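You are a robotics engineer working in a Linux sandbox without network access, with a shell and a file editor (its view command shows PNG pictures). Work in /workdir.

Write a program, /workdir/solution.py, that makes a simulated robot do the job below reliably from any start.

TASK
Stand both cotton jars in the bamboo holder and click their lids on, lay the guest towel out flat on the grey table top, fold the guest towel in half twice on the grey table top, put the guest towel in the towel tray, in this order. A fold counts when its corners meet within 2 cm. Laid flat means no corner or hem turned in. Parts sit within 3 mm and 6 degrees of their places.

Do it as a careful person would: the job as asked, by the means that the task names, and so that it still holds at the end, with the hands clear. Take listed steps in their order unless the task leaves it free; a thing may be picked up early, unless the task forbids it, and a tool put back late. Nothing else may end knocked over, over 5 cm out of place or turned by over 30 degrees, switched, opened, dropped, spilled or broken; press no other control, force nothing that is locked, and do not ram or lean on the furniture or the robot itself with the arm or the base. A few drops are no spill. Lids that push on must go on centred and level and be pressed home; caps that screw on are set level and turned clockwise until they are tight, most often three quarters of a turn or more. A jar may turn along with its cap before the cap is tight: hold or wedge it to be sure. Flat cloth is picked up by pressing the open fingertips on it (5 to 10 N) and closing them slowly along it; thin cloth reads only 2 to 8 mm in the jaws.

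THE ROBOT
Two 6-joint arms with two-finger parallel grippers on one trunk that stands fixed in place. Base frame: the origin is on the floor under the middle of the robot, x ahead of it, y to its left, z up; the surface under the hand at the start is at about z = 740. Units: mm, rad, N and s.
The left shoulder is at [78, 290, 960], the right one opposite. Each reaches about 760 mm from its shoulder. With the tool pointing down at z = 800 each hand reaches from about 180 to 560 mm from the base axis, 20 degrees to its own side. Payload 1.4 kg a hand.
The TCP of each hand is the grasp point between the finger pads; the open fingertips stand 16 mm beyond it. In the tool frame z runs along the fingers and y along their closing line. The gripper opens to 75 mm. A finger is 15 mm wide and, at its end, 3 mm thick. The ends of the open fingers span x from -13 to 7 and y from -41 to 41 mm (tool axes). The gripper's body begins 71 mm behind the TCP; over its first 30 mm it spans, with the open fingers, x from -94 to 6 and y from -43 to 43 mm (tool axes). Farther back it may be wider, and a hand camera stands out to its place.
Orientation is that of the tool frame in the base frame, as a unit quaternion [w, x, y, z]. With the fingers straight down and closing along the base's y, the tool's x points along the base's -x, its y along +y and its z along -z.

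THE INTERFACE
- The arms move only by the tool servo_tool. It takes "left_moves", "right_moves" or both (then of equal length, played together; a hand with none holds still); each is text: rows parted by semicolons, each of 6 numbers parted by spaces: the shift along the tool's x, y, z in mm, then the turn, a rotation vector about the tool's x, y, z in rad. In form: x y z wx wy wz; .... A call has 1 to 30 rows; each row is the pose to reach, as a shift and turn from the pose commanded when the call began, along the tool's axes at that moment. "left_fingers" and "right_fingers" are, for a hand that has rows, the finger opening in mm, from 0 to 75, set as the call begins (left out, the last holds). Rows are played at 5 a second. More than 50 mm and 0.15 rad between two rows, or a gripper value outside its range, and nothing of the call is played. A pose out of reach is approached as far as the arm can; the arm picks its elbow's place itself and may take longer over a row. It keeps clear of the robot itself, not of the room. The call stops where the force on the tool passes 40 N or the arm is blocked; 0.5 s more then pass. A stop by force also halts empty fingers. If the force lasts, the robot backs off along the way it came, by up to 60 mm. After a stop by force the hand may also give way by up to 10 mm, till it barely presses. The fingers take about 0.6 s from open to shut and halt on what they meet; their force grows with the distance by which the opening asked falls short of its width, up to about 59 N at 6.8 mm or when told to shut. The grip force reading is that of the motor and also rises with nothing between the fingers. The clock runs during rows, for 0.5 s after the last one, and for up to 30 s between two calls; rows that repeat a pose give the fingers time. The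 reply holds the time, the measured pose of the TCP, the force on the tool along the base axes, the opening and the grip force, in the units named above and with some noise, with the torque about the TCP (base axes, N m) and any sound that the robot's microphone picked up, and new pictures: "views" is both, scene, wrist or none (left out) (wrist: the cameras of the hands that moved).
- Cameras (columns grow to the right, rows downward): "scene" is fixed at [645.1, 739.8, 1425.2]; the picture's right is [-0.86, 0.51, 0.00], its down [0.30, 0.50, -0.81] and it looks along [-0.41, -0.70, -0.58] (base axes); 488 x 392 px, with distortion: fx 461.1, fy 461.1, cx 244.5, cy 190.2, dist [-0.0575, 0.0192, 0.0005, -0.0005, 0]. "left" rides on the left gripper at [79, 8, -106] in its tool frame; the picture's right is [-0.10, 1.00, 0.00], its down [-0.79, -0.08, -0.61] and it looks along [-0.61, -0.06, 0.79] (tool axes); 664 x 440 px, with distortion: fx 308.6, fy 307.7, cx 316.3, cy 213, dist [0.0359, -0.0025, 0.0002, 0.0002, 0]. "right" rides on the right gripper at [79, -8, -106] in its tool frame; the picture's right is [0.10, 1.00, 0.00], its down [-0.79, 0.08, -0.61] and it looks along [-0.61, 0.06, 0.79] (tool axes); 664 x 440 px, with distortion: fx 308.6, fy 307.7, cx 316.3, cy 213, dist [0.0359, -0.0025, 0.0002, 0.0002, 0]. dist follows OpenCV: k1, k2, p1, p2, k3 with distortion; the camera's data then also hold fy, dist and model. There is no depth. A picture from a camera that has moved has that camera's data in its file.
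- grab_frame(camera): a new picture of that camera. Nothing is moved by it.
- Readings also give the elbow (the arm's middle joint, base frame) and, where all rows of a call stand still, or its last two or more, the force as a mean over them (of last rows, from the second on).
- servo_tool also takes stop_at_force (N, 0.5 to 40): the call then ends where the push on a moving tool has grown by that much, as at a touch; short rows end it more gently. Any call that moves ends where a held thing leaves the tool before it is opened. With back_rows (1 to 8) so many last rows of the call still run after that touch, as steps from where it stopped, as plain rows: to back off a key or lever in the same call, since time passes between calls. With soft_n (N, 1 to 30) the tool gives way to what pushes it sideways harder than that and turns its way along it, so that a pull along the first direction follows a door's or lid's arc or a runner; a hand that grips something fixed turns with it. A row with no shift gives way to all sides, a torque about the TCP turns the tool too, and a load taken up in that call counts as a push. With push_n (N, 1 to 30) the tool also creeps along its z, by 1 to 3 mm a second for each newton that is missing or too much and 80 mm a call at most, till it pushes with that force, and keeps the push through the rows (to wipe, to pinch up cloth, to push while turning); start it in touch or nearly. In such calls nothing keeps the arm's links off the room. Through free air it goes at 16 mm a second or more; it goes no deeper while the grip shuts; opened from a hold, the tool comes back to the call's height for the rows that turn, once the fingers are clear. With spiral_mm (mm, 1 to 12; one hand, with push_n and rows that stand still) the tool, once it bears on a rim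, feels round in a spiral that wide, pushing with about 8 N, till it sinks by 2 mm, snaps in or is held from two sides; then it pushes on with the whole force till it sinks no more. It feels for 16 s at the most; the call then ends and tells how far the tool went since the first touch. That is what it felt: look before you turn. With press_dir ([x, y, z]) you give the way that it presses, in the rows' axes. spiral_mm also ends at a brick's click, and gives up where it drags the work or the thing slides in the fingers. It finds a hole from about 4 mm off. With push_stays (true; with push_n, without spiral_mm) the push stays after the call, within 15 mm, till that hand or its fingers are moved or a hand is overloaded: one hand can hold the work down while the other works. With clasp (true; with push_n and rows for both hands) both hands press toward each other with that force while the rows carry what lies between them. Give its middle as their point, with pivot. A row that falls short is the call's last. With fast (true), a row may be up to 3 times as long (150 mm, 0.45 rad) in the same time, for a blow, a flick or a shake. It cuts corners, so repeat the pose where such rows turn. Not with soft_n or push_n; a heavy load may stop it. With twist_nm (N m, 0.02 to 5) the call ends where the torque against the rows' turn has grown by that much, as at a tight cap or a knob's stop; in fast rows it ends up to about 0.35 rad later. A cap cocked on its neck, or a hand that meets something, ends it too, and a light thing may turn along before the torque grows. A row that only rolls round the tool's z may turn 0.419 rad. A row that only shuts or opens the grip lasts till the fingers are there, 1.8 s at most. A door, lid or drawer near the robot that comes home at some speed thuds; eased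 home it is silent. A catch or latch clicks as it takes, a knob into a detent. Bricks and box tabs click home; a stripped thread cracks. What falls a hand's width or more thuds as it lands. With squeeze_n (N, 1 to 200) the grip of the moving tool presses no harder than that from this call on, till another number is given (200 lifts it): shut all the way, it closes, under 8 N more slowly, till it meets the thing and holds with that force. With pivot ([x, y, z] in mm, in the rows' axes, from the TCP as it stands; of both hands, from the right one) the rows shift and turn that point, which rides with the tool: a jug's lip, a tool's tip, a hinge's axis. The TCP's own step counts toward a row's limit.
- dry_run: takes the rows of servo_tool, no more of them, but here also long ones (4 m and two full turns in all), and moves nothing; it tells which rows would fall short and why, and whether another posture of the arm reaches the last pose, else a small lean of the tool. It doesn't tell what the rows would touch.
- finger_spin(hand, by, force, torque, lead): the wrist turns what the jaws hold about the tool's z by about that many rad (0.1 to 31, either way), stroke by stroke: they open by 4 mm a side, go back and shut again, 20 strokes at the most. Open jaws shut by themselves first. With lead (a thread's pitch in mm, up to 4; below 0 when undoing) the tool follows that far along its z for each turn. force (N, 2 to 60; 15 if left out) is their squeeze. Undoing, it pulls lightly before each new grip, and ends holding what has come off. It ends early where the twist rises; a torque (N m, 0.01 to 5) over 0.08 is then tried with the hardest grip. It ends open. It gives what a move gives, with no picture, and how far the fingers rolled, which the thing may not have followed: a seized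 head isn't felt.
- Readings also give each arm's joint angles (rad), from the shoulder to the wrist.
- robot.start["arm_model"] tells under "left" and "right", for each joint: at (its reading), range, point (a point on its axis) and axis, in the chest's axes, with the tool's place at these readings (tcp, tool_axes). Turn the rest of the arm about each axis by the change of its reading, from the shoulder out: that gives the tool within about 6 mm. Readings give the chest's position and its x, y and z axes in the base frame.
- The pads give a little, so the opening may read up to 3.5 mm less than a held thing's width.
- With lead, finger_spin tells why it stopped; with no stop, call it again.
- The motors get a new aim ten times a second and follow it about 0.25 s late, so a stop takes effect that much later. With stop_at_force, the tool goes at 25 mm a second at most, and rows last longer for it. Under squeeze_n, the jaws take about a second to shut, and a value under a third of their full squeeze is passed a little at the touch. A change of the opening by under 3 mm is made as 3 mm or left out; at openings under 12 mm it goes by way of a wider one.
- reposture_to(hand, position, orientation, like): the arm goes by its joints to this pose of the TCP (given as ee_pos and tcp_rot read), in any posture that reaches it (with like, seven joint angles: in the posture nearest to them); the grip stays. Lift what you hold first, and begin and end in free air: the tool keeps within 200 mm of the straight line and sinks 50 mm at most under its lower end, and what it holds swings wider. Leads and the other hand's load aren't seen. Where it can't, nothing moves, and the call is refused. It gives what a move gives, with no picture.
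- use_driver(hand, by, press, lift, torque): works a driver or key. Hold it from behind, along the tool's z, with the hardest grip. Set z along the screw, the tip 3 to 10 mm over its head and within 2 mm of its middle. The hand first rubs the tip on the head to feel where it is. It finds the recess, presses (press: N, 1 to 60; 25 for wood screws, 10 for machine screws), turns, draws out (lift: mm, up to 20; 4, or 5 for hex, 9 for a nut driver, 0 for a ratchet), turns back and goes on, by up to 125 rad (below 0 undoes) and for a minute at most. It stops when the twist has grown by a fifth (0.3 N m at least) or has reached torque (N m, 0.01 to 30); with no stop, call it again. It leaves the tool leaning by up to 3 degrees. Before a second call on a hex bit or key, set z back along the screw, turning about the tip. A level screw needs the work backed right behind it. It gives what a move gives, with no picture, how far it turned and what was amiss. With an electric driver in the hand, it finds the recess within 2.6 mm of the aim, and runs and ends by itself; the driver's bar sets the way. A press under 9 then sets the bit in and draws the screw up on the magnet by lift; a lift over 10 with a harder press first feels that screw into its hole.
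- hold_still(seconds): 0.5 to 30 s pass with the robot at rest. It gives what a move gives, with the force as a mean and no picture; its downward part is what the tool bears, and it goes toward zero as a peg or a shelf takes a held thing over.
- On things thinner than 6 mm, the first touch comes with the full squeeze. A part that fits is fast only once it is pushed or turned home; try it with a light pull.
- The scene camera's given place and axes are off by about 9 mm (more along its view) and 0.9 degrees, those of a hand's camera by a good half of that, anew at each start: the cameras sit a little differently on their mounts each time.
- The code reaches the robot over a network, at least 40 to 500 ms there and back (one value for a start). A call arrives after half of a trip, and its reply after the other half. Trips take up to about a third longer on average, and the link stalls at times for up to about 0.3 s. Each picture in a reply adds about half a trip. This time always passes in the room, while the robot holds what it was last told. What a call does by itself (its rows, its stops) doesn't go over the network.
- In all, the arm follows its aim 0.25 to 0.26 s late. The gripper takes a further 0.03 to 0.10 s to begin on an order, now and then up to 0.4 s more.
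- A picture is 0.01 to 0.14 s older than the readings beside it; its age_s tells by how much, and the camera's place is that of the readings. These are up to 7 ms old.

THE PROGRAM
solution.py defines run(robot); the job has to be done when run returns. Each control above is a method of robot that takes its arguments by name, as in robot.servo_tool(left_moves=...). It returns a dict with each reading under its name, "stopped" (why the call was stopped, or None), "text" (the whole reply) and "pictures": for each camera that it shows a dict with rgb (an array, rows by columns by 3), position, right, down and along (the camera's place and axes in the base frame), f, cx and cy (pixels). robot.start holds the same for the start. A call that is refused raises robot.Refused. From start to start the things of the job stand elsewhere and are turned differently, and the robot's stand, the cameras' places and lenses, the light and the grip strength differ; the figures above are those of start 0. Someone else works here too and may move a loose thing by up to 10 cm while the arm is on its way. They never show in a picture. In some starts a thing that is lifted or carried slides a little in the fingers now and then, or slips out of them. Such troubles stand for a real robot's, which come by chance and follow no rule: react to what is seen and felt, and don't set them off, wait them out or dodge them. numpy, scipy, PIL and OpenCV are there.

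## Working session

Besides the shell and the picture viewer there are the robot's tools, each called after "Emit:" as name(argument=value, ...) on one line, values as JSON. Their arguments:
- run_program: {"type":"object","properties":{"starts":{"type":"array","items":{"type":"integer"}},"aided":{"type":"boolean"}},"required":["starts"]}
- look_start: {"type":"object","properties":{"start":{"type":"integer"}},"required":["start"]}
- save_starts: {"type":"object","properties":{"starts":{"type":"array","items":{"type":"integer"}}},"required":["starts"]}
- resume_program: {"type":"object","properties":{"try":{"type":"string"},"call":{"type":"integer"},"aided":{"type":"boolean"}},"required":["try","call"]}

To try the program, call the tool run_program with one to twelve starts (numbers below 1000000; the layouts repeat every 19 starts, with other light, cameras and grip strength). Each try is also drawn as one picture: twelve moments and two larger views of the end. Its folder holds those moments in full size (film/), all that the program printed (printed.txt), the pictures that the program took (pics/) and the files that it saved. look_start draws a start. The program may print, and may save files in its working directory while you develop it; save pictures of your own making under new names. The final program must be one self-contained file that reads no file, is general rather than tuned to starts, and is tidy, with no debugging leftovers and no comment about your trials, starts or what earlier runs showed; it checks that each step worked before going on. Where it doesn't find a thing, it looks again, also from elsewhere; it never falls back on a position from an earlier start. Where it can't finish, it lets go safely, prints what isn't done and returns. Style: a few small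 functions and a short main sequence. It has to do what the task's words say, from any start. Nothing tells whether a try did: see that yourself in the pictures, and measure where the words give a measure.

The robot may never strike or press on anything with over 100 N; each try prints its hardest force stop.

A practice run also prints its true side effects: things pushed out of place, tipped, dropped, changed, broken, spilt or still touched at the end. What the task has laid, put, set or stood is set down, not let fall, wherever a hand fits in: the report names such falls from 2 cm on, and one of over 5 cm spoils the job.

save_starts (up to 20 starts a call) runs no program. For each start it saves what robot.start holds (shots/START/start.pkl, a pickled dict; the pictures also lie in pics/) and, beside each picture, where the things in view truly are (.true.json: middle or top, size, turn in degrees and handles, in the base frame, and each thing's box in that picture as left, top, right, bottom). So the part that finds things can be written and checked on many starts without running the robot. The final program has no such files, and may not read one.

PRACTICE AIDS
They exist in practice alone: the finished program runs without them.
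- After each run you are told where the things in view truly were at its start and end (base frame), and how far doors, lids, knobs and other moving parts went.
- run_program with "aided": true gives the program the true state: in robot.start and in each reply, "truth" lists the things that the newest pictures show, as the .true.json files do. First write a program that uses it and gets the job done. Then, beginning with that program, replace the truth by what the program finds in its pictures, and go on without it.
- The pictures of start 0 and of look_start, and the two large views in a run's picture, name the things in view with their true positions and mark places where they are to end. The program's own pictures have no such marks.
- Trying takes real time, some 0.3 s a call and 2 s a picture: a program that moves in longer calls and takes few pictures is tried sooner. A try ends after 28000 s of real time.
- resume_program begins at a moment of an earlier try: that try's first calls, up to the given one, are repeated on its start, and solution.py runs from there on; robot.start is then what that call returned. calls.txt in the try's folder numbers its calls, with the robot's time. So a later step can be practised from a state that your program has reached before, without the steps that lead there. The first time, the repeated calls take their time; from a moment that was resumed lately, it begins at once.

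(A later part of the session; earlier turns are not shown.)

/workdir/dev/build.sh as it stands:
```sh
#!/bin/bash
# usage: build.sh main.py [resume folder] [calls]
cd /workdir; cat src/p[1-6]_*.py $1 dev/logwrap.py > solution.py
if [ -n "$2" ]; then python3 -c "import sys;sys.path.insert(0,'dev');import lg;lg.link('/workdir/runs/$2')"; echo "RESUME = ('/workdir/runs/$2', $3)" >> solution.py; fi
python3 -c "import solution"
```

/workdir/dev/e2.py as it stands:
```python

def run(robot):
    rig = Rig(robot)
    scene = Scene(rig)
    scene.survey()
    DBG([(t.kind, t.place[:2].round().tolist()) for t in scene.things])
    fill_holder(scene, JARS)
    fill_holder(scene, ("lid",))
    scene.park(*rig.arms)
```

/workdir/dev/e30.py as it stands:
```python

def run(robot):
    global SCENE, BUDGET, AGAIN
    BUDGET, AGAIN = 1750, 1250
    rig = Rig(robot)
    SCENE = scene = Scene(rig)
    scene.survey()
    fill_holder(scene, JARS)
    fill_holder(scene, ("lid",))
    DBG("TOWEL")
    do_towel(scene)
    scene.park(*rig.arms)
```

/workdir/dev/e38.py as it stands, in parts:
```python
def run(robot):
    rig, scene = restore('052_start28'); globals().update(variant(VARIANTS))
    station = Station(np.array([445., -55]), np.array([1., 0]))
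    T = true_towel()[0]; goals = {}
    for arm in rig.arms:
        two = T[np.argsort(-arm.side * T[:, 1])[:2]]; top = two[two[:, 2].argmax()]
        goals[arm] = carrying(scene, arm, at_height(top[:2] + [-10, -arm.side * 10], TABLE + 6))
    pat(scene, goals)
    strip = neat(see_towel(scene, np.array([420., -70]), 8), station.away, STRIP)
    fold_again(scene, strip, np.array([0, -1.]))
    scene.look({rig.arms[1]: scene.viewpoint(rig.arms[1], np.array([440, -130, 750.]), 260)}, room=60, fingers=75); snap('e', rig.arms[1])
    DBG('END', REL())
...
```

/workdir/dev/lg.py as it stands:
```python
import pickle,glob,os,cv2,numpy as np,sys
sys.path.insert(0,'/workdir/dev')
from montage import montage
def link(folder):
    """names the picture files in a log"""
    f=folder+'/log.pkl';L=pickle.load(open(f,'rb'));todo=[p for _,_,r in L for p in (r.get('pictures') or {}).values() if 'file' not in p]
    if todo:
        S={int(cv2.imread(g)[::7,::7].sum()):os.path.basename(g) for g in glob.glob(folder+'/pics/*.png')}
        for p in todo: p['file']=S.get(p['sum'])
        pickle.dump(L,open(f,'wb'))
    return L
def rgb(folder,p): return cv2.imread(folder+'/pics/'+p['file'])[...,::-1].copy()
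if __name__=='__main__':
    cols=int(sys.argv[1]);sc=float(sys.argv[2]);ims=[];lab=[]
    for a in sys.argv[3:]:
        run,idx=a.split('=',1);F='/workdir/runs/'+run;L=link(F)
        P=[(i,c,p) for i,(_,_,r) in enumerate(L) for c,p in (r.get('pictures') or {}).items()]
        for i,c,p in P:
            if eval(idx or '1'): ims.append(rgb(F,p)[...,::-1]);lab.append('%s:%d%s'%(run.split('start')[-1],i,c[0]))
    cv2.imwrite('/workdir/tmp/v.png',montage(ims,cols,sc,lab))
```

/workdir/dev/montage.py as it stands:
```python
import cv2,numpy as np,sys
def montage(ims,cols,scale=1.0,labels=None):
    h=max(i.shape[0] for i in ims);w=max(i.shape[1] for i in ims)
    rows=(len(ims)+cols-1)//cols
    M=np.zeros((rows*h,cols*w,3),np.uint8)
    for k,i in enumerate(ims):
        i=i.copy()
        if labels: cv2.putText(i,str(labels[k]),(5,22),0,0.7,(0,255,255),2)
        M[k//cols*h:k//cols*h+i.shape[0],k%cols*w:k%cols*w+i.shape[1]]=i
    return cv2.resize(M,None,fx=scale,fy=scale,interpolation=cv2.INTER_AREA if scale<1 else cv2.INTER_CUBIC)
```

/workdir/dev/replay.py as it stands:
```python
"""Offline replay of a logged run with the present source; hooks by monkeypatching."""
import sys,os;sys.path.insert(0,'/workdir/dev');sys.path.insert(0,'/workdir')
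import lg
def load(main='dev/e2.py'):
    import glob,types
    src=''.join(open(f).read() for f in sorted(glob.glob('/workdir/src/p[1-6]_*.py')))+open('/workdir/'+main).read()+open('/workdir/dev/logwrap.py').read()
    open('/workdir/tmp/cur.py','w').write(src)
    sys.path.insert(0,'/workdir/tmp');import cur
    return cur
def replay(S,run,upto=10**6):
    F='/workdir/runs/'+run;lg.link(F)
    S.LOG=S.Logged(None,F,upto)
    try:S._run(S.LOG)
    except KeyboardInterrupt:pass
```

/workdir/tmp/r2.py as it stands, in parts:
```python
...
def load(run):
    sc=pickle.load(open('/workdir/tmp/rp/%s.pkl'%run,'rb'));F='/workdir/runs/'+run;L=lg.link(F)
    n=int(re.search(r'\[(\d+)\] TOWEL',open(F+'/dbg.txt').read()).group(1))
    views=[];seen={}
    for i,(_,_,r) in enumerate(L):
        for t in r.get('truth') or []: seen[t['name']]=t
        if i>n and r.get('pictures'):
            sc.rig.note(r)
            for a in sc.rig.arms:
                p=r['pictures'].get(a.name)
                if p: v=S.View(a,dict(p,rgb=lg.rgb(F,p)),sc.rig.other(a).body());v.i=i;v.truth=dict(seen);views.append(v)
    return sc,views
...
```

```bash
cd /workdir; cat tmp/t13.py | head -30; python3 tmp/t14.py 2>&1 | cut -c1-200
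```

```text
import sys,json,glob,pickle,time;sys.path.insert(0,'/workdir/dev')
import replay,numpy as np,cv2
S=replay.load();S.DBG=lambda*a:print(*a,end=' ')
from montage import montage
NAME={'bamboo holder':'holder','towel tray':'tray','grey table top':'table'}
def layout(s):
    T={}
    for f in glob.glob(f'/workdir/shots/{s}/pics/*.true.json')+glob.glob(f'/workdir/shots/{s+19}/pics/*.true.json'):
        for t in json.load(open(f))['things']:
            c=t.get('centre',t.get('top'))
            if t['name'] in NAME: T[NAME[t['name']]]=S.Thing(NAME[t['name']],S.frame([c[0],c[1],740],S.about_z(np.radians(t['yaw']))))
            if t['name']=='guest towel':tw=np.array(t['own_corners'])
    class R: start=pickle.load(open(f'/workdir/shots/{s}/start.pkl','rb'))
    sc=S.Scene(S.Rig(R));sc.things=list(T.values())
    if not sc.all('tray'): sc.things.append(S.Thing('tray',sc.one('table').pose@S.frame([375,-150,0])))
    far=max(S.pockets(sc),key=lambda p:S.reach_to(sc,p));a=min(sc.rig.arms,key=lambda a:a.distance(far))
    if a.distance(far)>665: sc.one('holder').pose=S.shifted(sc.one('holder').pose,S.at_height(-S.toward(a.bearing(far))*(a.distance(far)-655),0))
    for p in S.pockets(sc): sc.things+=[S.Thing('green jar',S.frame(p)),S.Thing('lid',S.frame(p+[0,0,64]))]
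    return sc,tw
if __name__=='__main__':
  ims=[]
  for s in range(19):
    sc,tw=layout(s);t0=time.time();print(s,end=' ')
    im=np.full((300,400,3),255,np.uint8);px=lambda p:np.stack([200-np.asarray(p)[...,1]/4,260-np.asarray(p)[...,0]/4],-1).round().astype(np.int32)
    for t in sc.things:
        z=S.KINDS[t.kind].size
        if len(z)==2: cv2.polylines(im,[px(S.carry(t.pose,np.array([[1,1,0],[1,-1,0],[-1,-1,0],[-1,1,0]])*[z[0]/2,z[1]/2,0]))],True,(0,0,0))
    cv2.rectangle(im,px([168,437]).tolist(),px([-68,-437]).tolist(),(150,150,150))
    for a in sc.rig.arms: cv2.circle(im,px(a.foot).tolist(),660//4,(255,200,200))
    for k,p in enumerate(tw):cv2.circle(im,px(p).tolist(),2,(0,0,255) if k==2 else (0,160,0),-1)
0 station -5.319040618683042 [ 445. -130.] 0.0 f2 right tilt 24 cost 0.61 to right lift tilt -8 outward 1.3s
1 station -8.131914561292195 [ 400. -265.] 0.0 f2 right tilt 0 cost 0.00 to right lift tilt 0 inward 1.2s
2 station -2.3400876396285284 [ 415. -130.] 0.0 f2 right tilt 18 cost 0.50 to right lift tilt -8 outward 1.8s
3 there is no room on the table to lay the towel out9.5s
4 station 14.518074170842503 [ 430. -130.] 0.0 f2 right tilt 0 cost 0.00 to left lift tilt 0 outward 1.6s
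5 station -3.536536997685402 [415.  20.] 0.0 f2 left tilt 0 cost 0.00 to right lift tilt 0 outward 1.5s
6 station 15.823183136861749 [430. 110.] 0.0 f2 left tilt 0 cost 0.31 to right lift tilt 18 outward 1.7s
7 station -2.847839273731584 [ 415. -130.] 0.0 f2 right tilt 18 cost 0.50 to right lift tilt -8 outward 1.3s
8 station -19.701149508313918 [ 430. -400.] 10.0 f2 right tilt 0 cost 0.00 to right lift tilt 0 inward 1.7s
9 station 12.269967094511664 [445. -55.] 0.0 f2 right tilt 0 cost 0.00 to left lift tilt 0 outward 1.2s
10 station -0.9437837946038986 [430. -25.] 0.0 f2 left tilt 18 cost 0.35 to right lift tilt 0 outward 1.1s
11 station 11.766552296197712 [430. -10.] 0.0 f2 right tilt 0 cost 0.00 to left lift tilt 0 outward 1.1s
12 station 4.593631401897863 [445.  35.] 0.0 f2 left tilt 0 cost 0.00 to right lift tilt 0 outward 1.1s
13 station 8.70839418179984 [ 430. -115.] 0.0 f2 right tilt 0 cost 0.00 to left lift tilt 0 outward 1.3s
14 station 17.203437123251103 [430. -85.] 0.0 f2 right tilt 0 cost 0.00 to left lift tilt 0 outward 1.2s
15 station -0.0902759888368898 [415.  65.] 0.0 f2 right tilt 12 cost 0.35 to left lift tilt 6 outward 1.3s
16 station 1.8408020610782019 [ 430. -235.] 0.0 f2 right tilt 0 cost 0.10 to left lift tilt 6 outward 1.2s
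17 station 21.653627358568322 [445.  20.] 0.0 f2 left tilt 0 cost 0.00 to right lift tilt 0 outward 1.1s
18 station 16.313095267028537 [430. 110.] 0.0 f2 left tilt 0 cost 0.31 to right lift tilt 18 outward 1.1s
```

View /workdir/tmp/v.png

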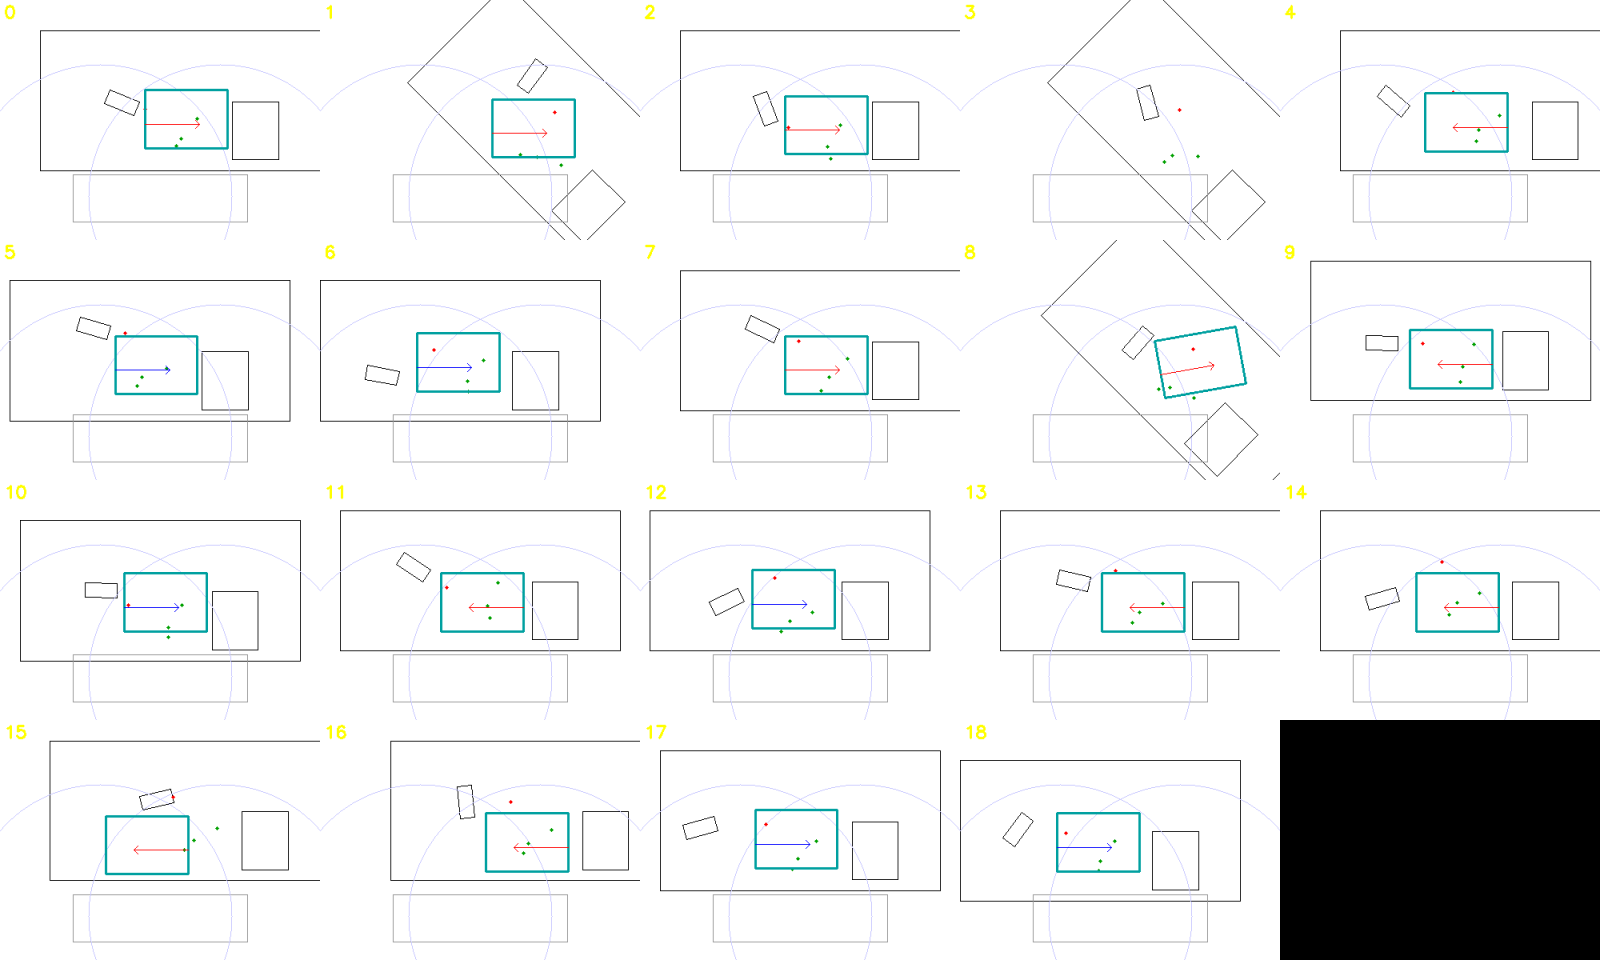

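```bash
cd /workdir; sed -i 's/BUDGET, AGAIN = 1750, 1250/BUDGET, AGAIN = 2200, 1400/' dev/e30.py; dev/build.sh dev/e30.py; python3 -m pyflakes solution.py 2>/dev/null | head; cat dev/mock3.py | head -40
```

```text
"""python3 dev/mock3.py RUN IDX: any towel experiment on an ideal robot, towel always flat"""
import sys;sys.argv=['x',*sys.argv[1:3],'0']
exec(open('/workdir/dev/mock.py').read().split('for i in range(int')[0])
import cv2;S=solution
shutil.rmtree('/workdir/tmp/mock',ignore_errors=True);os.mkdir('/workdir/tmp/mock');os.chdir('/workdir/tmp/mock')
def ev(views,colour,grid,z):
    im=np.full(grid.places.shape[:2],-1,np.float32);P=np.array([(285,-280),(575,-280),(575,130),(285,130)],float)
    cv2.fillPoly(im,[grid.index(P).round().astype(np.int32)],1);return im
S.evidence=ev
S.run(Mock());os.system('cat err.txt 2>/dev/null; cut -c1-110 dbg.txt | head -%s'%os.environ.get('N',14))
```

```bash
cd /workdir/tmp; python3 - <<'E'
import sys;sys.path.insert(0,'/workdir/dev')
import replay,os
S=replay.load('dev/e30.py')
os.makedirs('/workdir/tmp/rp',exist_ok=True);os.chdir('/workdir/tmp/rp')
replay.replay(S,'052_start28',30)
print(len(S.LOG.log),[t.kind for t in S.SCENE.things])
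E
```

```text
Traceback (most recent call last):
  File "<stdin>", line 5, in <module>
  File "/workdir/dev/replay.py", line 13, in replay
    try:S._run(S.LOG)
        ~~~~~~^^^^^^^
  File "/workdir/tmp/cur.py", line 2122, in run
    scene.survey()
    ~~~~~~~~~~~~^^
  File "/workdir/tmp/cur.py", line 872, in survey
    views += self.view_of(arm, thing.place, 400)
             ~~~~~~~~~~~~^^^^^^^^^^^^^^^^^^^^^^^
  File "/workdir/tmp/cur.py", line 819, in view_of
    return self.look({arm: pose})
           ~~~~~~~~~^^^^^^^^^^^^^
  File "/workdir/tmp/cur.py", line 795, in look
    return self.rig.views(*goals)
           ~~~~~~~~~~~~~~^^^^^^^^
  File "/workdir/tmp/cur.py", line 335, in views
    return [View(arm, self.reply["pictures"][arm.name], self.other(arm).body()) for arm in arms]
                      ~~~~~~~~~~~~~~~~~~~~~~^^^^^^^^^^
KeyError: 'right'
```

Emit:
run_program(starts=[40,42,43,44,46,47,49,53,54,55,57,58], aided=true)

```text
start 40: the program ran to its end; ended at 1039 s after 436 calls; force stops 0; side effects: none; picture: runs/074_start40/film.png
truly, at the start (base frame, mm): bamboo holder middle [498.0, 174.0, 750.0], turned 20.0 degrees; cotton bud jar middle [340.0, 205.0, 775.0], turned 112.0 degrees; cotton pad jar middle [276.0, 378.0, 775.0], turned 85.0 degrees; bamboo lid middle [457.0, 432.0, 754.0], turned 118.0 degrees; bamboo lid middle [314.0, 112.0, 754.0], turned 47.0 degrees; guest towel middle [356.0, -110.0, 758.0], its own corners [[307.0, -137.0, 743.0], [416.0, -202.0, 743.0], [403.0, 61.0, 743.0], [247.0, -154.0, 773.0]], 33% lying open; grey table top top [538.0, -100.0, 740.0], turned -90.0 degrees; tray top [388.0, -475.0, 746.0], turned -90.0 degrees
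truly, at the end (base frame, mm): bamboo holder middle [498.0, 174.0, 750.0], turned 20.0 degrees; cotton bud jar middle [538.0, 189.0, 783.0], turned 118.0 degrees; cotton pad jar middle [458.0, 160.0, 783.0], turned 16.0 degrees; bamboo lid middle [538.0, 189.0, 826.0], turned 87.0 degrees; bamboo lid middle [458.0, 160.0, 826.0], turned 63.0 degrees; guest towel middle [383.0, -477.0, 762.0], its own corners [[443.0, -413.0, 749.0], [474.0, -422.0, 752.0], [473.0, -417.0, 758.0], [462.0, -422.0, 772.0]], 23% lying open; grey table top top [538.0, -100.0, 740.0], turned -90.0 degrees; tray top [387.0, -477.0, 746.0], turned -90.0 degrees; towel tray middle [387.0, -477.0, 752.0], turned -90.0 degrees
calls 437 clock 1039.2 real 2048

start 42: the program ran to its end; ended at 876 s after 322 calls; force stops 0; side effects: none; picture: runs/074_start42/film.png
truly, at the start (base frame, mm): bamboo holder middle [536.0, 234.0, 750.0], turned 49.0 degrees; cotton bud jar middle [436.0, 80.0, 775.0], turned -23.0 degrees; cotton pad jar middle [416.0, -7.0, 775.0], turned 83.0 degrees; bamboo lid middle [277.0, 77.0, 754.0], turned -22.0 degrees; bamboo lid middle [291.0, 166.0, 754.0], turned 78.0 degrees; guest towel middle [448.0, -186.0, 758.0], its own corners [[393.0, -193.0, 743.0], [462.0, -296.0, 743.0], [579.0, -62.0, 743.0], [335.0, -179.0, 771.0]], 32% lying open; grey table top top [538.0, -200.0, 740.0], turned -90.0 degrees; tray top [388.0, -575.0, 746.0], turned -90.0 degrees
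truly, at the end (base frame, mm): bamboo holder middle [535.0, 235.0, 750.0], turned 49.0 degrees; cotton bud jar middle [562.0, 267.0, 783.0], turned 3.0 degrees; cotton pad jar middle [506.0, 202.0, 783.0], turned 111.0 degrees; bamboo lid middle [562.0, 267.0, 826.0], turned 35.0 degrees; bamboo lid middle [506.0, 202.0, 826.0], turned 96.0 degrees; guest towel middle [388.0, -574.0, 758.0], its own corners [[492.0, -625.0, 755.0], [491.0, -626.0, 749.0], [466.0, -634.0, 780.0], [485.0, -631.0, 757.0]], 25% lying open; grey table top top [538.0, -200.0, 740.0], turned -90.0 degrees; tray top [388.0, -575.0, 746.0], turned -90.0 degrees; towel tray middle [388.0, -575.0, 752.0], turned -90.0 degrees
calls 323 clock 875.9 real 1881

start 43: the program ran to its end; ended at 453 s after 160 calls; force stops 0; side effects: none; picture: runs/074_start43/film.png
truly, at the start (base frame, mm): bamboo holder middle [599.0, 333.0, 750.0], turned 74.0 degrees; cotton bud jar middle [275.0, 384.0, 775.0], turned -85.0 degrees; cotton pad jar middle [381.0, 274.0, 775.0], turned 166.0 degrees; bamboo lid middle [194.0, 399.0, 754.0], turned -8.0 degrees; bamboo lid middle [254.0, 213.0, 754.0], turned 53.0 degrees; guest towel middle [418.0, 78.0, 758.0], its own corners [[357.0, 92.0, 743.0], [402.0, -33.0, 743.0], [576.0, 176.0, 743.0], [311.0, 115.0, 768.0]], 34% lying open; grey table top top [488.0, 50.0, 740.0], turned -90.0 degrees; tray top [338.0, -325.0, 746.0], turned -90.0 degrees; towel tray middle [338.0, -325.0, 752.0], turned -90.0 degrees
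truly, at the end (base frame, mm): bamboo holder middle [597.0, 331.0, 750.0], turned 78.0 degrees; cotton bud jar middle [587.0, 290.0, 783.0], turned -147.0 degrees; cotton pad jar middle [605.0, 373.0, 783.0], turned -179.0 degrees; bamboo lid middle [194.0, 399.0, 754.0], turned -8.0 degrees; bamboo lid middle [605.0, 373.0, 826.0], turned 109.0 degrees; guest towel middle [418.0, 78.0, 758.0], its own corners [[357.0, 92.0, 743.0], [402.0, -33.0, 743.0], [576.0, 176.0, 743.0], [311.0, 115.0, 768.0]], 34% lying open; grey table top top [488.0, 50.0, 740.0], turned -90.0 degrees; tray top [338.0, -325.0, 746.0], turned -90.0 degrees; towel tray middle [338.0, -325.0, 752.0], turned -90.0 degrees
Failed('a lid would not go into its place') ['fill_holder']
calls 161 clock 453.1 real 681

start 44: the program ran to its end; ended at 771 s after 335 calls; force stops 0; side effects: none; picture: runs/074_start44/film.png
truly, at the start (base frame, mm): bamboo holder middle [365.0, 491.0, 750.0], turned -101.0 degrees; cotton bud jar middle [275.0, 342.0, 775.0], turned 148.0 degrees; cotton pad jar middle [501.0, 341.0, 775.0], turned 32.0 degrees; bamboo lid middle [197.0, 539.0, 754.0], turned 78.0 degrees; bamboo lid middle [366.0, 319.0, 754.0], turned 154.0 degrees; guest towel middle [395.0, 82.0, 759.0], its own corners [[336.0, 62.0, 743.0], [441.0, -17.0, 743.0], [492.0, 230.0, 743.0], [284.0, 61.0, 779.0]], 31% lying open; grey table top top [488.0, 100.0, 740.0], turned -90.0 degrees; tray top [338.0, -275.0, 746.0], turned -90.0 degrees; towel tray middle [338.0, -275.0, 752.0], turned -90.0 degrees
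truly, at the end (base frame, mm): bamboo holder middle [361.0, 493.0, 750.0], turned -104.0 degrees; cotton bud jar middle [371.0, 535.0, 783.0], turned 170.0 degrees; cotton pad jar middle [351.0, 451.0, 783.0], turned 57.0 degrees; bamboo lid middle [351.0, 451.0, 826.0], turned 61.0 degrees; bamboo lid middle [371.0, 535.0, 826.0], turned -173.0 degrees; guest towel middle [332.0, -277.0, 762.0], its own corners [[427.0, -215.0, 749.0], [392.0, -216.0, 755.0], [394.0, -195.0, 775.0], [391.0, -211.0, 784.0]], 23% lying open; grey table top top [488.0, 100.0, 740.0], turned -90.0 degrees; tray top [338.0, -275.0, 746.0], turned -90.0 degrees; towel tray middle [338.0, -275.0, 752.0], turned -90.0 degrees
calls 336 clock 771.3 real 1486

start 46: the program ran to its end; ended at 224 s after 79 calls; force stops 0; side effects: none; picture: runs/074_start46/film.png
truly, at the start (base frame, mm): bamboo holder middle [527.0, -88.0, 750.0], turned 139.0 degrees; cotton bud jar middle [695.0, -165.0, 775.0], turned 123.0 degrees; cotton pad jar middle [430.0, 44.0, 775.0], turned 41.0 degrees; bamboo lid middle [619.0, -56.0, 754.0], turned 118.0 degrees; bamboo lid middle [545.0, 174.0, 754.0], turned 5.0 degrees; guest towel middle [336.0, -300.0, 758.0], its own corners [[303.0, -247.0, 743.0], [251.0, -368.0, 743.0], [497.0, -365.0, 743.0], [298.0, -191.0, 776.0]], 33% lying open; grey table top top [416.0, -345.0, 740.0], turned -135.0 degrees; towel tray middle [45.0, -504.0, 752.0], turned -135.0 degrees
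truly, at the end (base frame, mm): bamboo holder middle [523.0, -92.0, 750.0], turned 137.0 degrees; cotton bud jar middle [492.0, -63.0, 783.0], turned 140.0 degrees; cotton pad jar middle [554.0, -122.0, 783.0], turned 18.0 degrees; bamboo lid middle [492.0, -63.0, 826.0], turned 110.0 degrees; bamboo lid middle [554.0, -122.0, 826.0], turned -21.0 degrees; guest towel middle [336.0, -300.0, 758.0], its own corners [[303.0, -247.0, 743.0], [251.0, -368.0, 743.0], [497.0, -365.0, 743.0], [298.0, -191.0, 776.0]], 33% lying open; grey table top top [416.0, -345.0, 740.0], turned -135.0 degrees; towel tray middle [45.0, -504.0, 752.0], turned -135.0 degrees
Failed('there is no room on the table to lay the towel out') ['do_towel', 'find_station']
calls 80 clock 223.4 real 352

start 47: the program ran to its end; ended at 744 s after 318 calls; force stops 0; side effects: none; picture: runs/074_start47/film.png
truly, at the start (base frame, mm): bamboo holder middle [525.0, 292.0, 750.0], turned -91.0 degrees; cotton bud jar middle [339.0, 170.0, 775.0], turned 154.0 degrees; cotton pad jar middle [630.0, 260.0, 775.0], turned 59.0 degrees; bamboo lid middle [412.0, 359.0, 754.0], turned -68.0 degrees; bamboo lid middle [436.0, 237.0, 754.0], turned -45.0 degrees; guest towel middle [454.0, -78.0, 759.0], its own corners [[406.0, -113.0, 743.0], [519.0, -169.0, 743.0], [523.0, 89.0, 743.0], [333.0, -101.0, 762.0]], 35% lying open; grey table top top [588.0, -50.0, 740.0], turned -90.0 degrees; tray top [438.0, -425.0, 746.0], turned -90.0 degrees
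truly, at the end (base frame, mm): bamboo holder middle [525.0, 292.0, 750.0], turned -91.0 degrees; cotton bud jar middle [525.0, 249.0, 783.0], turned 173.0 degrees; cotton pad jar middle [525.0, 335.0, 783.0], turned 82.0 degrees; bamboo lid middle [525.0, 335.0, 826.0], turned -73.0 degrees; bamboo lid middle [525.0, 249.0, 826.0], turned -42.0 degrees; guest towel middle [443.0, -428.0, 759.0], its own corners [[523.0, -492.0, 765.0], [543.0, -486.0, 759.0], [547.0, -482.0, 754.0], [542.0, -486.0, 749.0]], 25% lying open; grey table top top [588.0, -50.0, 740.0], turned -90.0 degrees; tray top [438.0, -427.0, 746.0], turned -91.0 degrees; towel tray middle [438.0, -427.0, 752.0], turned -91.0 degrees
calls 319 clock 744.3 real 1474

start 49: the program ran to its end; ended at 1025 s after 471 calls; force stops 9, the hardest at 40 N; side effects: none; picture: runs/074_start49/film.png
truly, at the start (base frame, mm): bamboo holder middle [607.0, 335.0, 750.0], turned 56.0 degrees; cotton bud jar middle [273.0, 423.0, 775.0], turned -51.0 degrees; cotton pad jar middle [416.0, 393.0, 775.0], turned -167.0 degrees; bamboo lid middle [342.0, 190.0, 754.0], turned -106.0 degrees; bamboo lid middle [313.0, 319.0, 754.0], turned -6.0 degrees; guest towel middle [460.0, -5.0, 759.0], its own corners [[412.0, -36.0, 743.0], [526.0, -90.0, 743.0], [503.0, 169.0, 743.0], [350.0, -48.0, 770.0]], 31% lying open; grey table top top [538.0, 0.0, 740.0], turned -90.0 degrees; tray top [388.0, -375.0, 746.0], turned -90.0 degrees; towel tray middle [388.0, -375.0, 752.0], turned -90.0 degrees
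truly, at the end (base frame, mm): bamboo holder middle [605.0, 334.0, 750.0], turned 56.0 degrees; cotton bud jar middle [580.0, 298.0, 783.0], turned -113.0 degrees; cotton pad jar middle [629.0, 370.0, 783.0], turned -177.0 degrees; bamboo lid middle [629.0, 370.0, 826.0], turned -63.0 degrees; bamboo lid middle [580.0, 298.0, 826.0], turned -56.0 degrees; guest towel middle [388.0, -382.0, 758.0], its own corners [[465.0, -313.0, 769.0], [489.0, -314.0, 757.0], [494.0, -326.0, 756.0], [488.0, -322.0, 749.0]], 26% lying open; grey table top top [538.0, 0.0, 740.0], turned -90.0 degrees; tray top [388.0, -375.0, 746.0], turned -90.0 degrees; towel tray middle [388.0, -375.0, 752.0], turned -90.0 degrees
calls 472 clock 1025.1 real 2059

start 53: the program ran to its end; ended at 344 s after 118 calls; force stops 0; side effects: none; picture: runs/074_start53/film.png
truly, at the start (base frame, mm): bamboo holder middle [680.0, 36.0, 750.0], turned -77.0 degrees; cotton bud jar middle [397.0, 246.0, 775.0], turned -120.0 degrees; cotton pad jar middle [372.0, 142.0, 775.0], turned -106.0 degrees; bamboo lid middle [351.0, 371.0, 754.0], turned 48.0 degrees; bamboo lid middle [297.0, 113.0, 754.0], turned 91.0 degrees; guest towel middle [505.0, -171.0, 758.0], its own corners [[441.0, -168.0, 743.0], [499.0, -283.0, 743.0], [655.0, -65.0, 743.0], [392.0, -120.0, 764.0]], 34% lying open; grey table top top [588.0, -150.0, 740.0], turned -90.0 degrees; tray top [438.0, -525.0, 746.0], turned -90.0 degrees
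truly, at the end (base frame, mm): bamboo holder middle [636.0, 22.0, 750.0], turned -66.0 degrees; cotton bud jar middle [653.0, -16.0, 783.0], turned -103.0 degrees; cotton pad jar middle [614.0, 65.0, 787.0], turned -71.0 degrees; bamboo lid middle [606.0, 71.0, 829.0], turned -31.0 degrees; bamboo lid middle [653.0, -16.0, 826.0], turned 77.0 degrees; guest towel middle [505.0, -171.0, 758.0], its own corners [[441.0, -168.0, 743.0], [499.0, -283.0, 743.0], [660.0, -73.0, 743.0], [392.0, -120.0, 765.0]], 35% lying open; grey table top top [588.0, -150.0, 740.0], turned -90.0 degrees; tray top [438.0, -525.0, 746.0], turned -90.0 degrees; towel tray middle [438.0, -525.0, 752.0], turned -90.0 degrees; pack of toilet rolls middle [838.0, 370.0, 840.0], turned -95.0 degrees
Failed('the lid is not to be found') ['fill_holder', 'search']
calls 119 clock 343.7 real 522

start 54: the program ran to its end; ended at 1155 s after 443 calls; force stops 0; side effects: none; picture: runs/074_start54/film.png
truly, at the start (base frame, mm): bamboo holder middle [714.0, 41.0, 750.0], turned -174.0 degrees; cotton bud jar middle [523.0, 13.0, 775.0], turned 166.0 degrees; cotton pad jar middle [363.0, 129.0, 775.0], turned -152.0 degrees; bamboo lid middle [268.0, 195.0, 754.0], turned -102.0 degrees; bamboo lid middle [394.0, -55.0, 754.0], turned 27.0 degrees; guest towel middle [489.0, -247.0, 759.0], its own corners [[423.0, -239.0, 743.0], [491.0, -357.0, 743.0], [631.0, -153.0, 743.0], [375.0, -214.0, 770.0]], 31% lying open; grey table top top [588.0, -250.0, 740.0], turned -90.0 degrees; tray top [438.0, -625.0, 746.0], turned -90.0 degrees; towel tray middle [438.0, -625.0, 752.0], turned -90.0 degrees
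truly, at the end (base frame, mm): bamboo holder middle [638.0, 68.0, 750.0], turned -175.0 degrees; cotton bud jar middle [680.0, 71.0, 783.0], turned 163.0 degrees; cotton pad jar middle [594.0, 65.0, 783.0], turned -147.0 degrees; bamboo lid middle [594.0, 65.0, 826.0], turned -52.0 degrees; bamboo lid middle [680.0, 71.0, 826.0], turned 54.0 degrees; guest towel middle [436.0, -617.0, 760.0], its own corners [[541.0, -670.0, 749.0], [529.0, -680.0, 754.0], [515.0, -694.0, 763.0], [515.0, -683.0, 771.0]], 25% lying open; grey table top top [588.0, -250.0, 740.0], turned -90.0 degrees; tray top [438.0, -625.0, 746.0], turned -90.0 degrees; towel tray middle [438.0, -625.0, 752.0], turned -90.0 degrees
calls 444 clock 1155.2 real 2150

start 55: the program ran to its end; ended at 1035 s after 377 calls; force stops 0; side effects: none; picture: runs/074_start55/film.png
truly, at the start (base frame, mm): bamboo holder middle [502.0, 500.0, 750.0], turned -74.0 degrees; cotton bud jar middle [475.0, 239.0, 775.0], turned 97.0 degrees; cotton pad jar middle [337.0, 282.0, 775.0], turned 61.0 degrees; bamboo lid middle [599.0, 256.0, 754.0], turned -35.0 degrees; bamboo lid middle [280.0, 175.0, 754.0], turned -79.0 degrees; guest towel middle [404.0, 33.0, 758.0], its own corners [[347.0, 11.0, 743.0], [436.0, -78.0, 743.0], [520.0, 171.0, 743.0], [295.0, 40.0, 780.0]], 35% lying open; grey table top top [538.0, 0.0, 740.0], turned -90.0 degrees; tray top [388.0, -375.0, 746.0], turned -90.0 degrees; towel tray middle [388.0, -375.0, 752.0], turned -90.0 degrees
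truly, at the end (base frame, mm): bamboo holder middle [502.0, 500.0, 750.0], turned -74.0 degrees; cotton bud jar middle [515.0, 458.0, 783.0], turned 125.0 degrees; cotton pad jar middle [489.0, 541.0, 783.0], turned 95.0 degrees; bamboo lid middle [489.0, 541.0, 826.0], turned -1.0 degrees; bamboo lid middle [515.0, 458.0, 826.0], turned 1.0 degrees; guest towel middle [381.0, -366.0, 760.0], its own corners [[463.0, -313.0, 749.0], [490.0, -316.0, 763.0], [487.0, -314.0, 769.0], [471.0, -313.0, 775.0]], 25% lying open; grey table top top [538.0, 0.0, 740.0], turned -90.0 degrees; tray top [388.0, -375.0, 746.0], turned -90.0 degrees; towel tray middle [388.0, -375.0, 752.0], turned -90.0 degrees
calls 378 clock 1034.6 real 1977

start 57: the program ran to its end; ended at 967 s after 354 calls; force stops 0; side effects: none; picture: runs/074_start57/film.png
truly, at the start (base frame, mm): bamboo holder middle [527.0, 192.0, 750.0], turned -112.0 degrees; cotton bud jar middle [230.0, 400.0, 775.0], turned 92.0 degrees; cotton pad jar middle [349.0, 171.0, 775.0], turned 56.0 degrees; bamboo lid middle [243.0, 314.0, 754.0], turned -116.0 degrees; bamboo lid middle [349.0, 297.0, 754.0], turned -87.0 degrees; guest towel middle [405.0, -76.0, 758.0], its own corners [[349.0, -105.0, 743.0], [450.0, -182.0, 743.0], [497.0, 75.0, 743.0], [314.0, -78.0, 775.0]], 33% lying open; grey table top top [538.0, -100.0, 740.0], turned -90.0 degrees; tray top [388.0, -475.0, 746.0], turned -90.0 degrees; towel tray middle [388.0, -475.0, 752.0], turned -90.0 degrees
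truly, at the end (base frame, mm): bamboo holder middle [528.0, 203.0, 750.0], turned -112.0 degrees; cotton bud jar middle [512.0, 163.0, 783.0], turned 131.0 degrees; cotton pad jar middle [544.0, 242.0, 783.0], turned 71.0 degrees; bamboo lid middle [512.0, 163.0, 826.0], turned 162.0 degrees; bamboo lid middle [544.0, 242.0, 826.0], turned -100.0 degrees; guest towel middle [387.0, -482.0, 761.0], its own corners [[478.0, -415.0, 759.0], [479.0, -420.0, 765.0], [487.0, -436.0, 749.0], [488.0, -425.0, 755.0]], 24% lying open; grey table top top [538.0, -100.0, 740.0], turned -90.0 degrees; tray top [388.0, -475.0, 746.0], turned -90.0 degrees; towel tray middle [388.0, -475.0, 752.0], turned -90.0 degrees
calls 355 clock 967.1 real 1790

start 58: the program ran to its end; ended at 1205 s after 455 calls; force stops 3, the hardest at 40 N; side effects: gt towel is still touched; picture: runs/074_start58/film.png
truly, at the start (base frame, mm): bamboo holder middle [661.0, -259.0, 750.0], turned -36.0 degrees; cotton bud jar middle [356.0, -96.0, 775.0], turned 7.0 degrees; cotton pad jar middle [633.0, 7.0, 775.0], turned 111.0 degrees; bamboo lid middle [517.0, 49.0, 754.0], turned 102.0 degrees; bamboo lid middle [570.0, 180.0, 754.0], turned 22.0 degrees; guest towel middle [300.0, -327.0, 757.0], its own corners [[257.0, -285.0, 743.0], [215.0, -403.0, 743.0], [480.0, -371.0, 743.0], [268.0, -199.0, 752.0]], 37% lying open; grey table top top [380.0, -380.0, 740.0], turned -135.0 degrees; tray top [9.0, -540.0, 746.0], turned -135.0 degrees; towel tray middle [9.0, -540.0, 752.0], turned -135.0 degrees
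truly, at the end (base frame, mm): bamboo holder middle [659.0, -257.0, 750.0], turned -35.0 degrees; cotton bud jar middle [623.0, -232.0, 783.0], turned -23.0 degrees; cotton pad jar middle [694.0, -282.0, 783.0], turned 85.0 degrees; bamboo lid middle [694.0, -282.0, 826.0], turned 66.0 degrees; bamboo lid middle [623.0, -232.0, 826.0], turned -5.0 degrees; guest towel middle [9.0, -535.0, 761.0], its own corners [[-105.0, -502.0, 756.0], [-99.0, -497.0, 749.0], [-84.0, -520.0, 772.0], [-107.0, -510.0, 756.0]], 25% lying open; grey table top top [380.0, -380.0, 740.0], turned -135.0 degrees; tray top [9.0, -539.0, 746.0], turned -135.0 degrees; towel tray middle [9.0, -539.0, 752.0], turned -135.0 degrees
calls 456 clock 1205.2 real 2110
```

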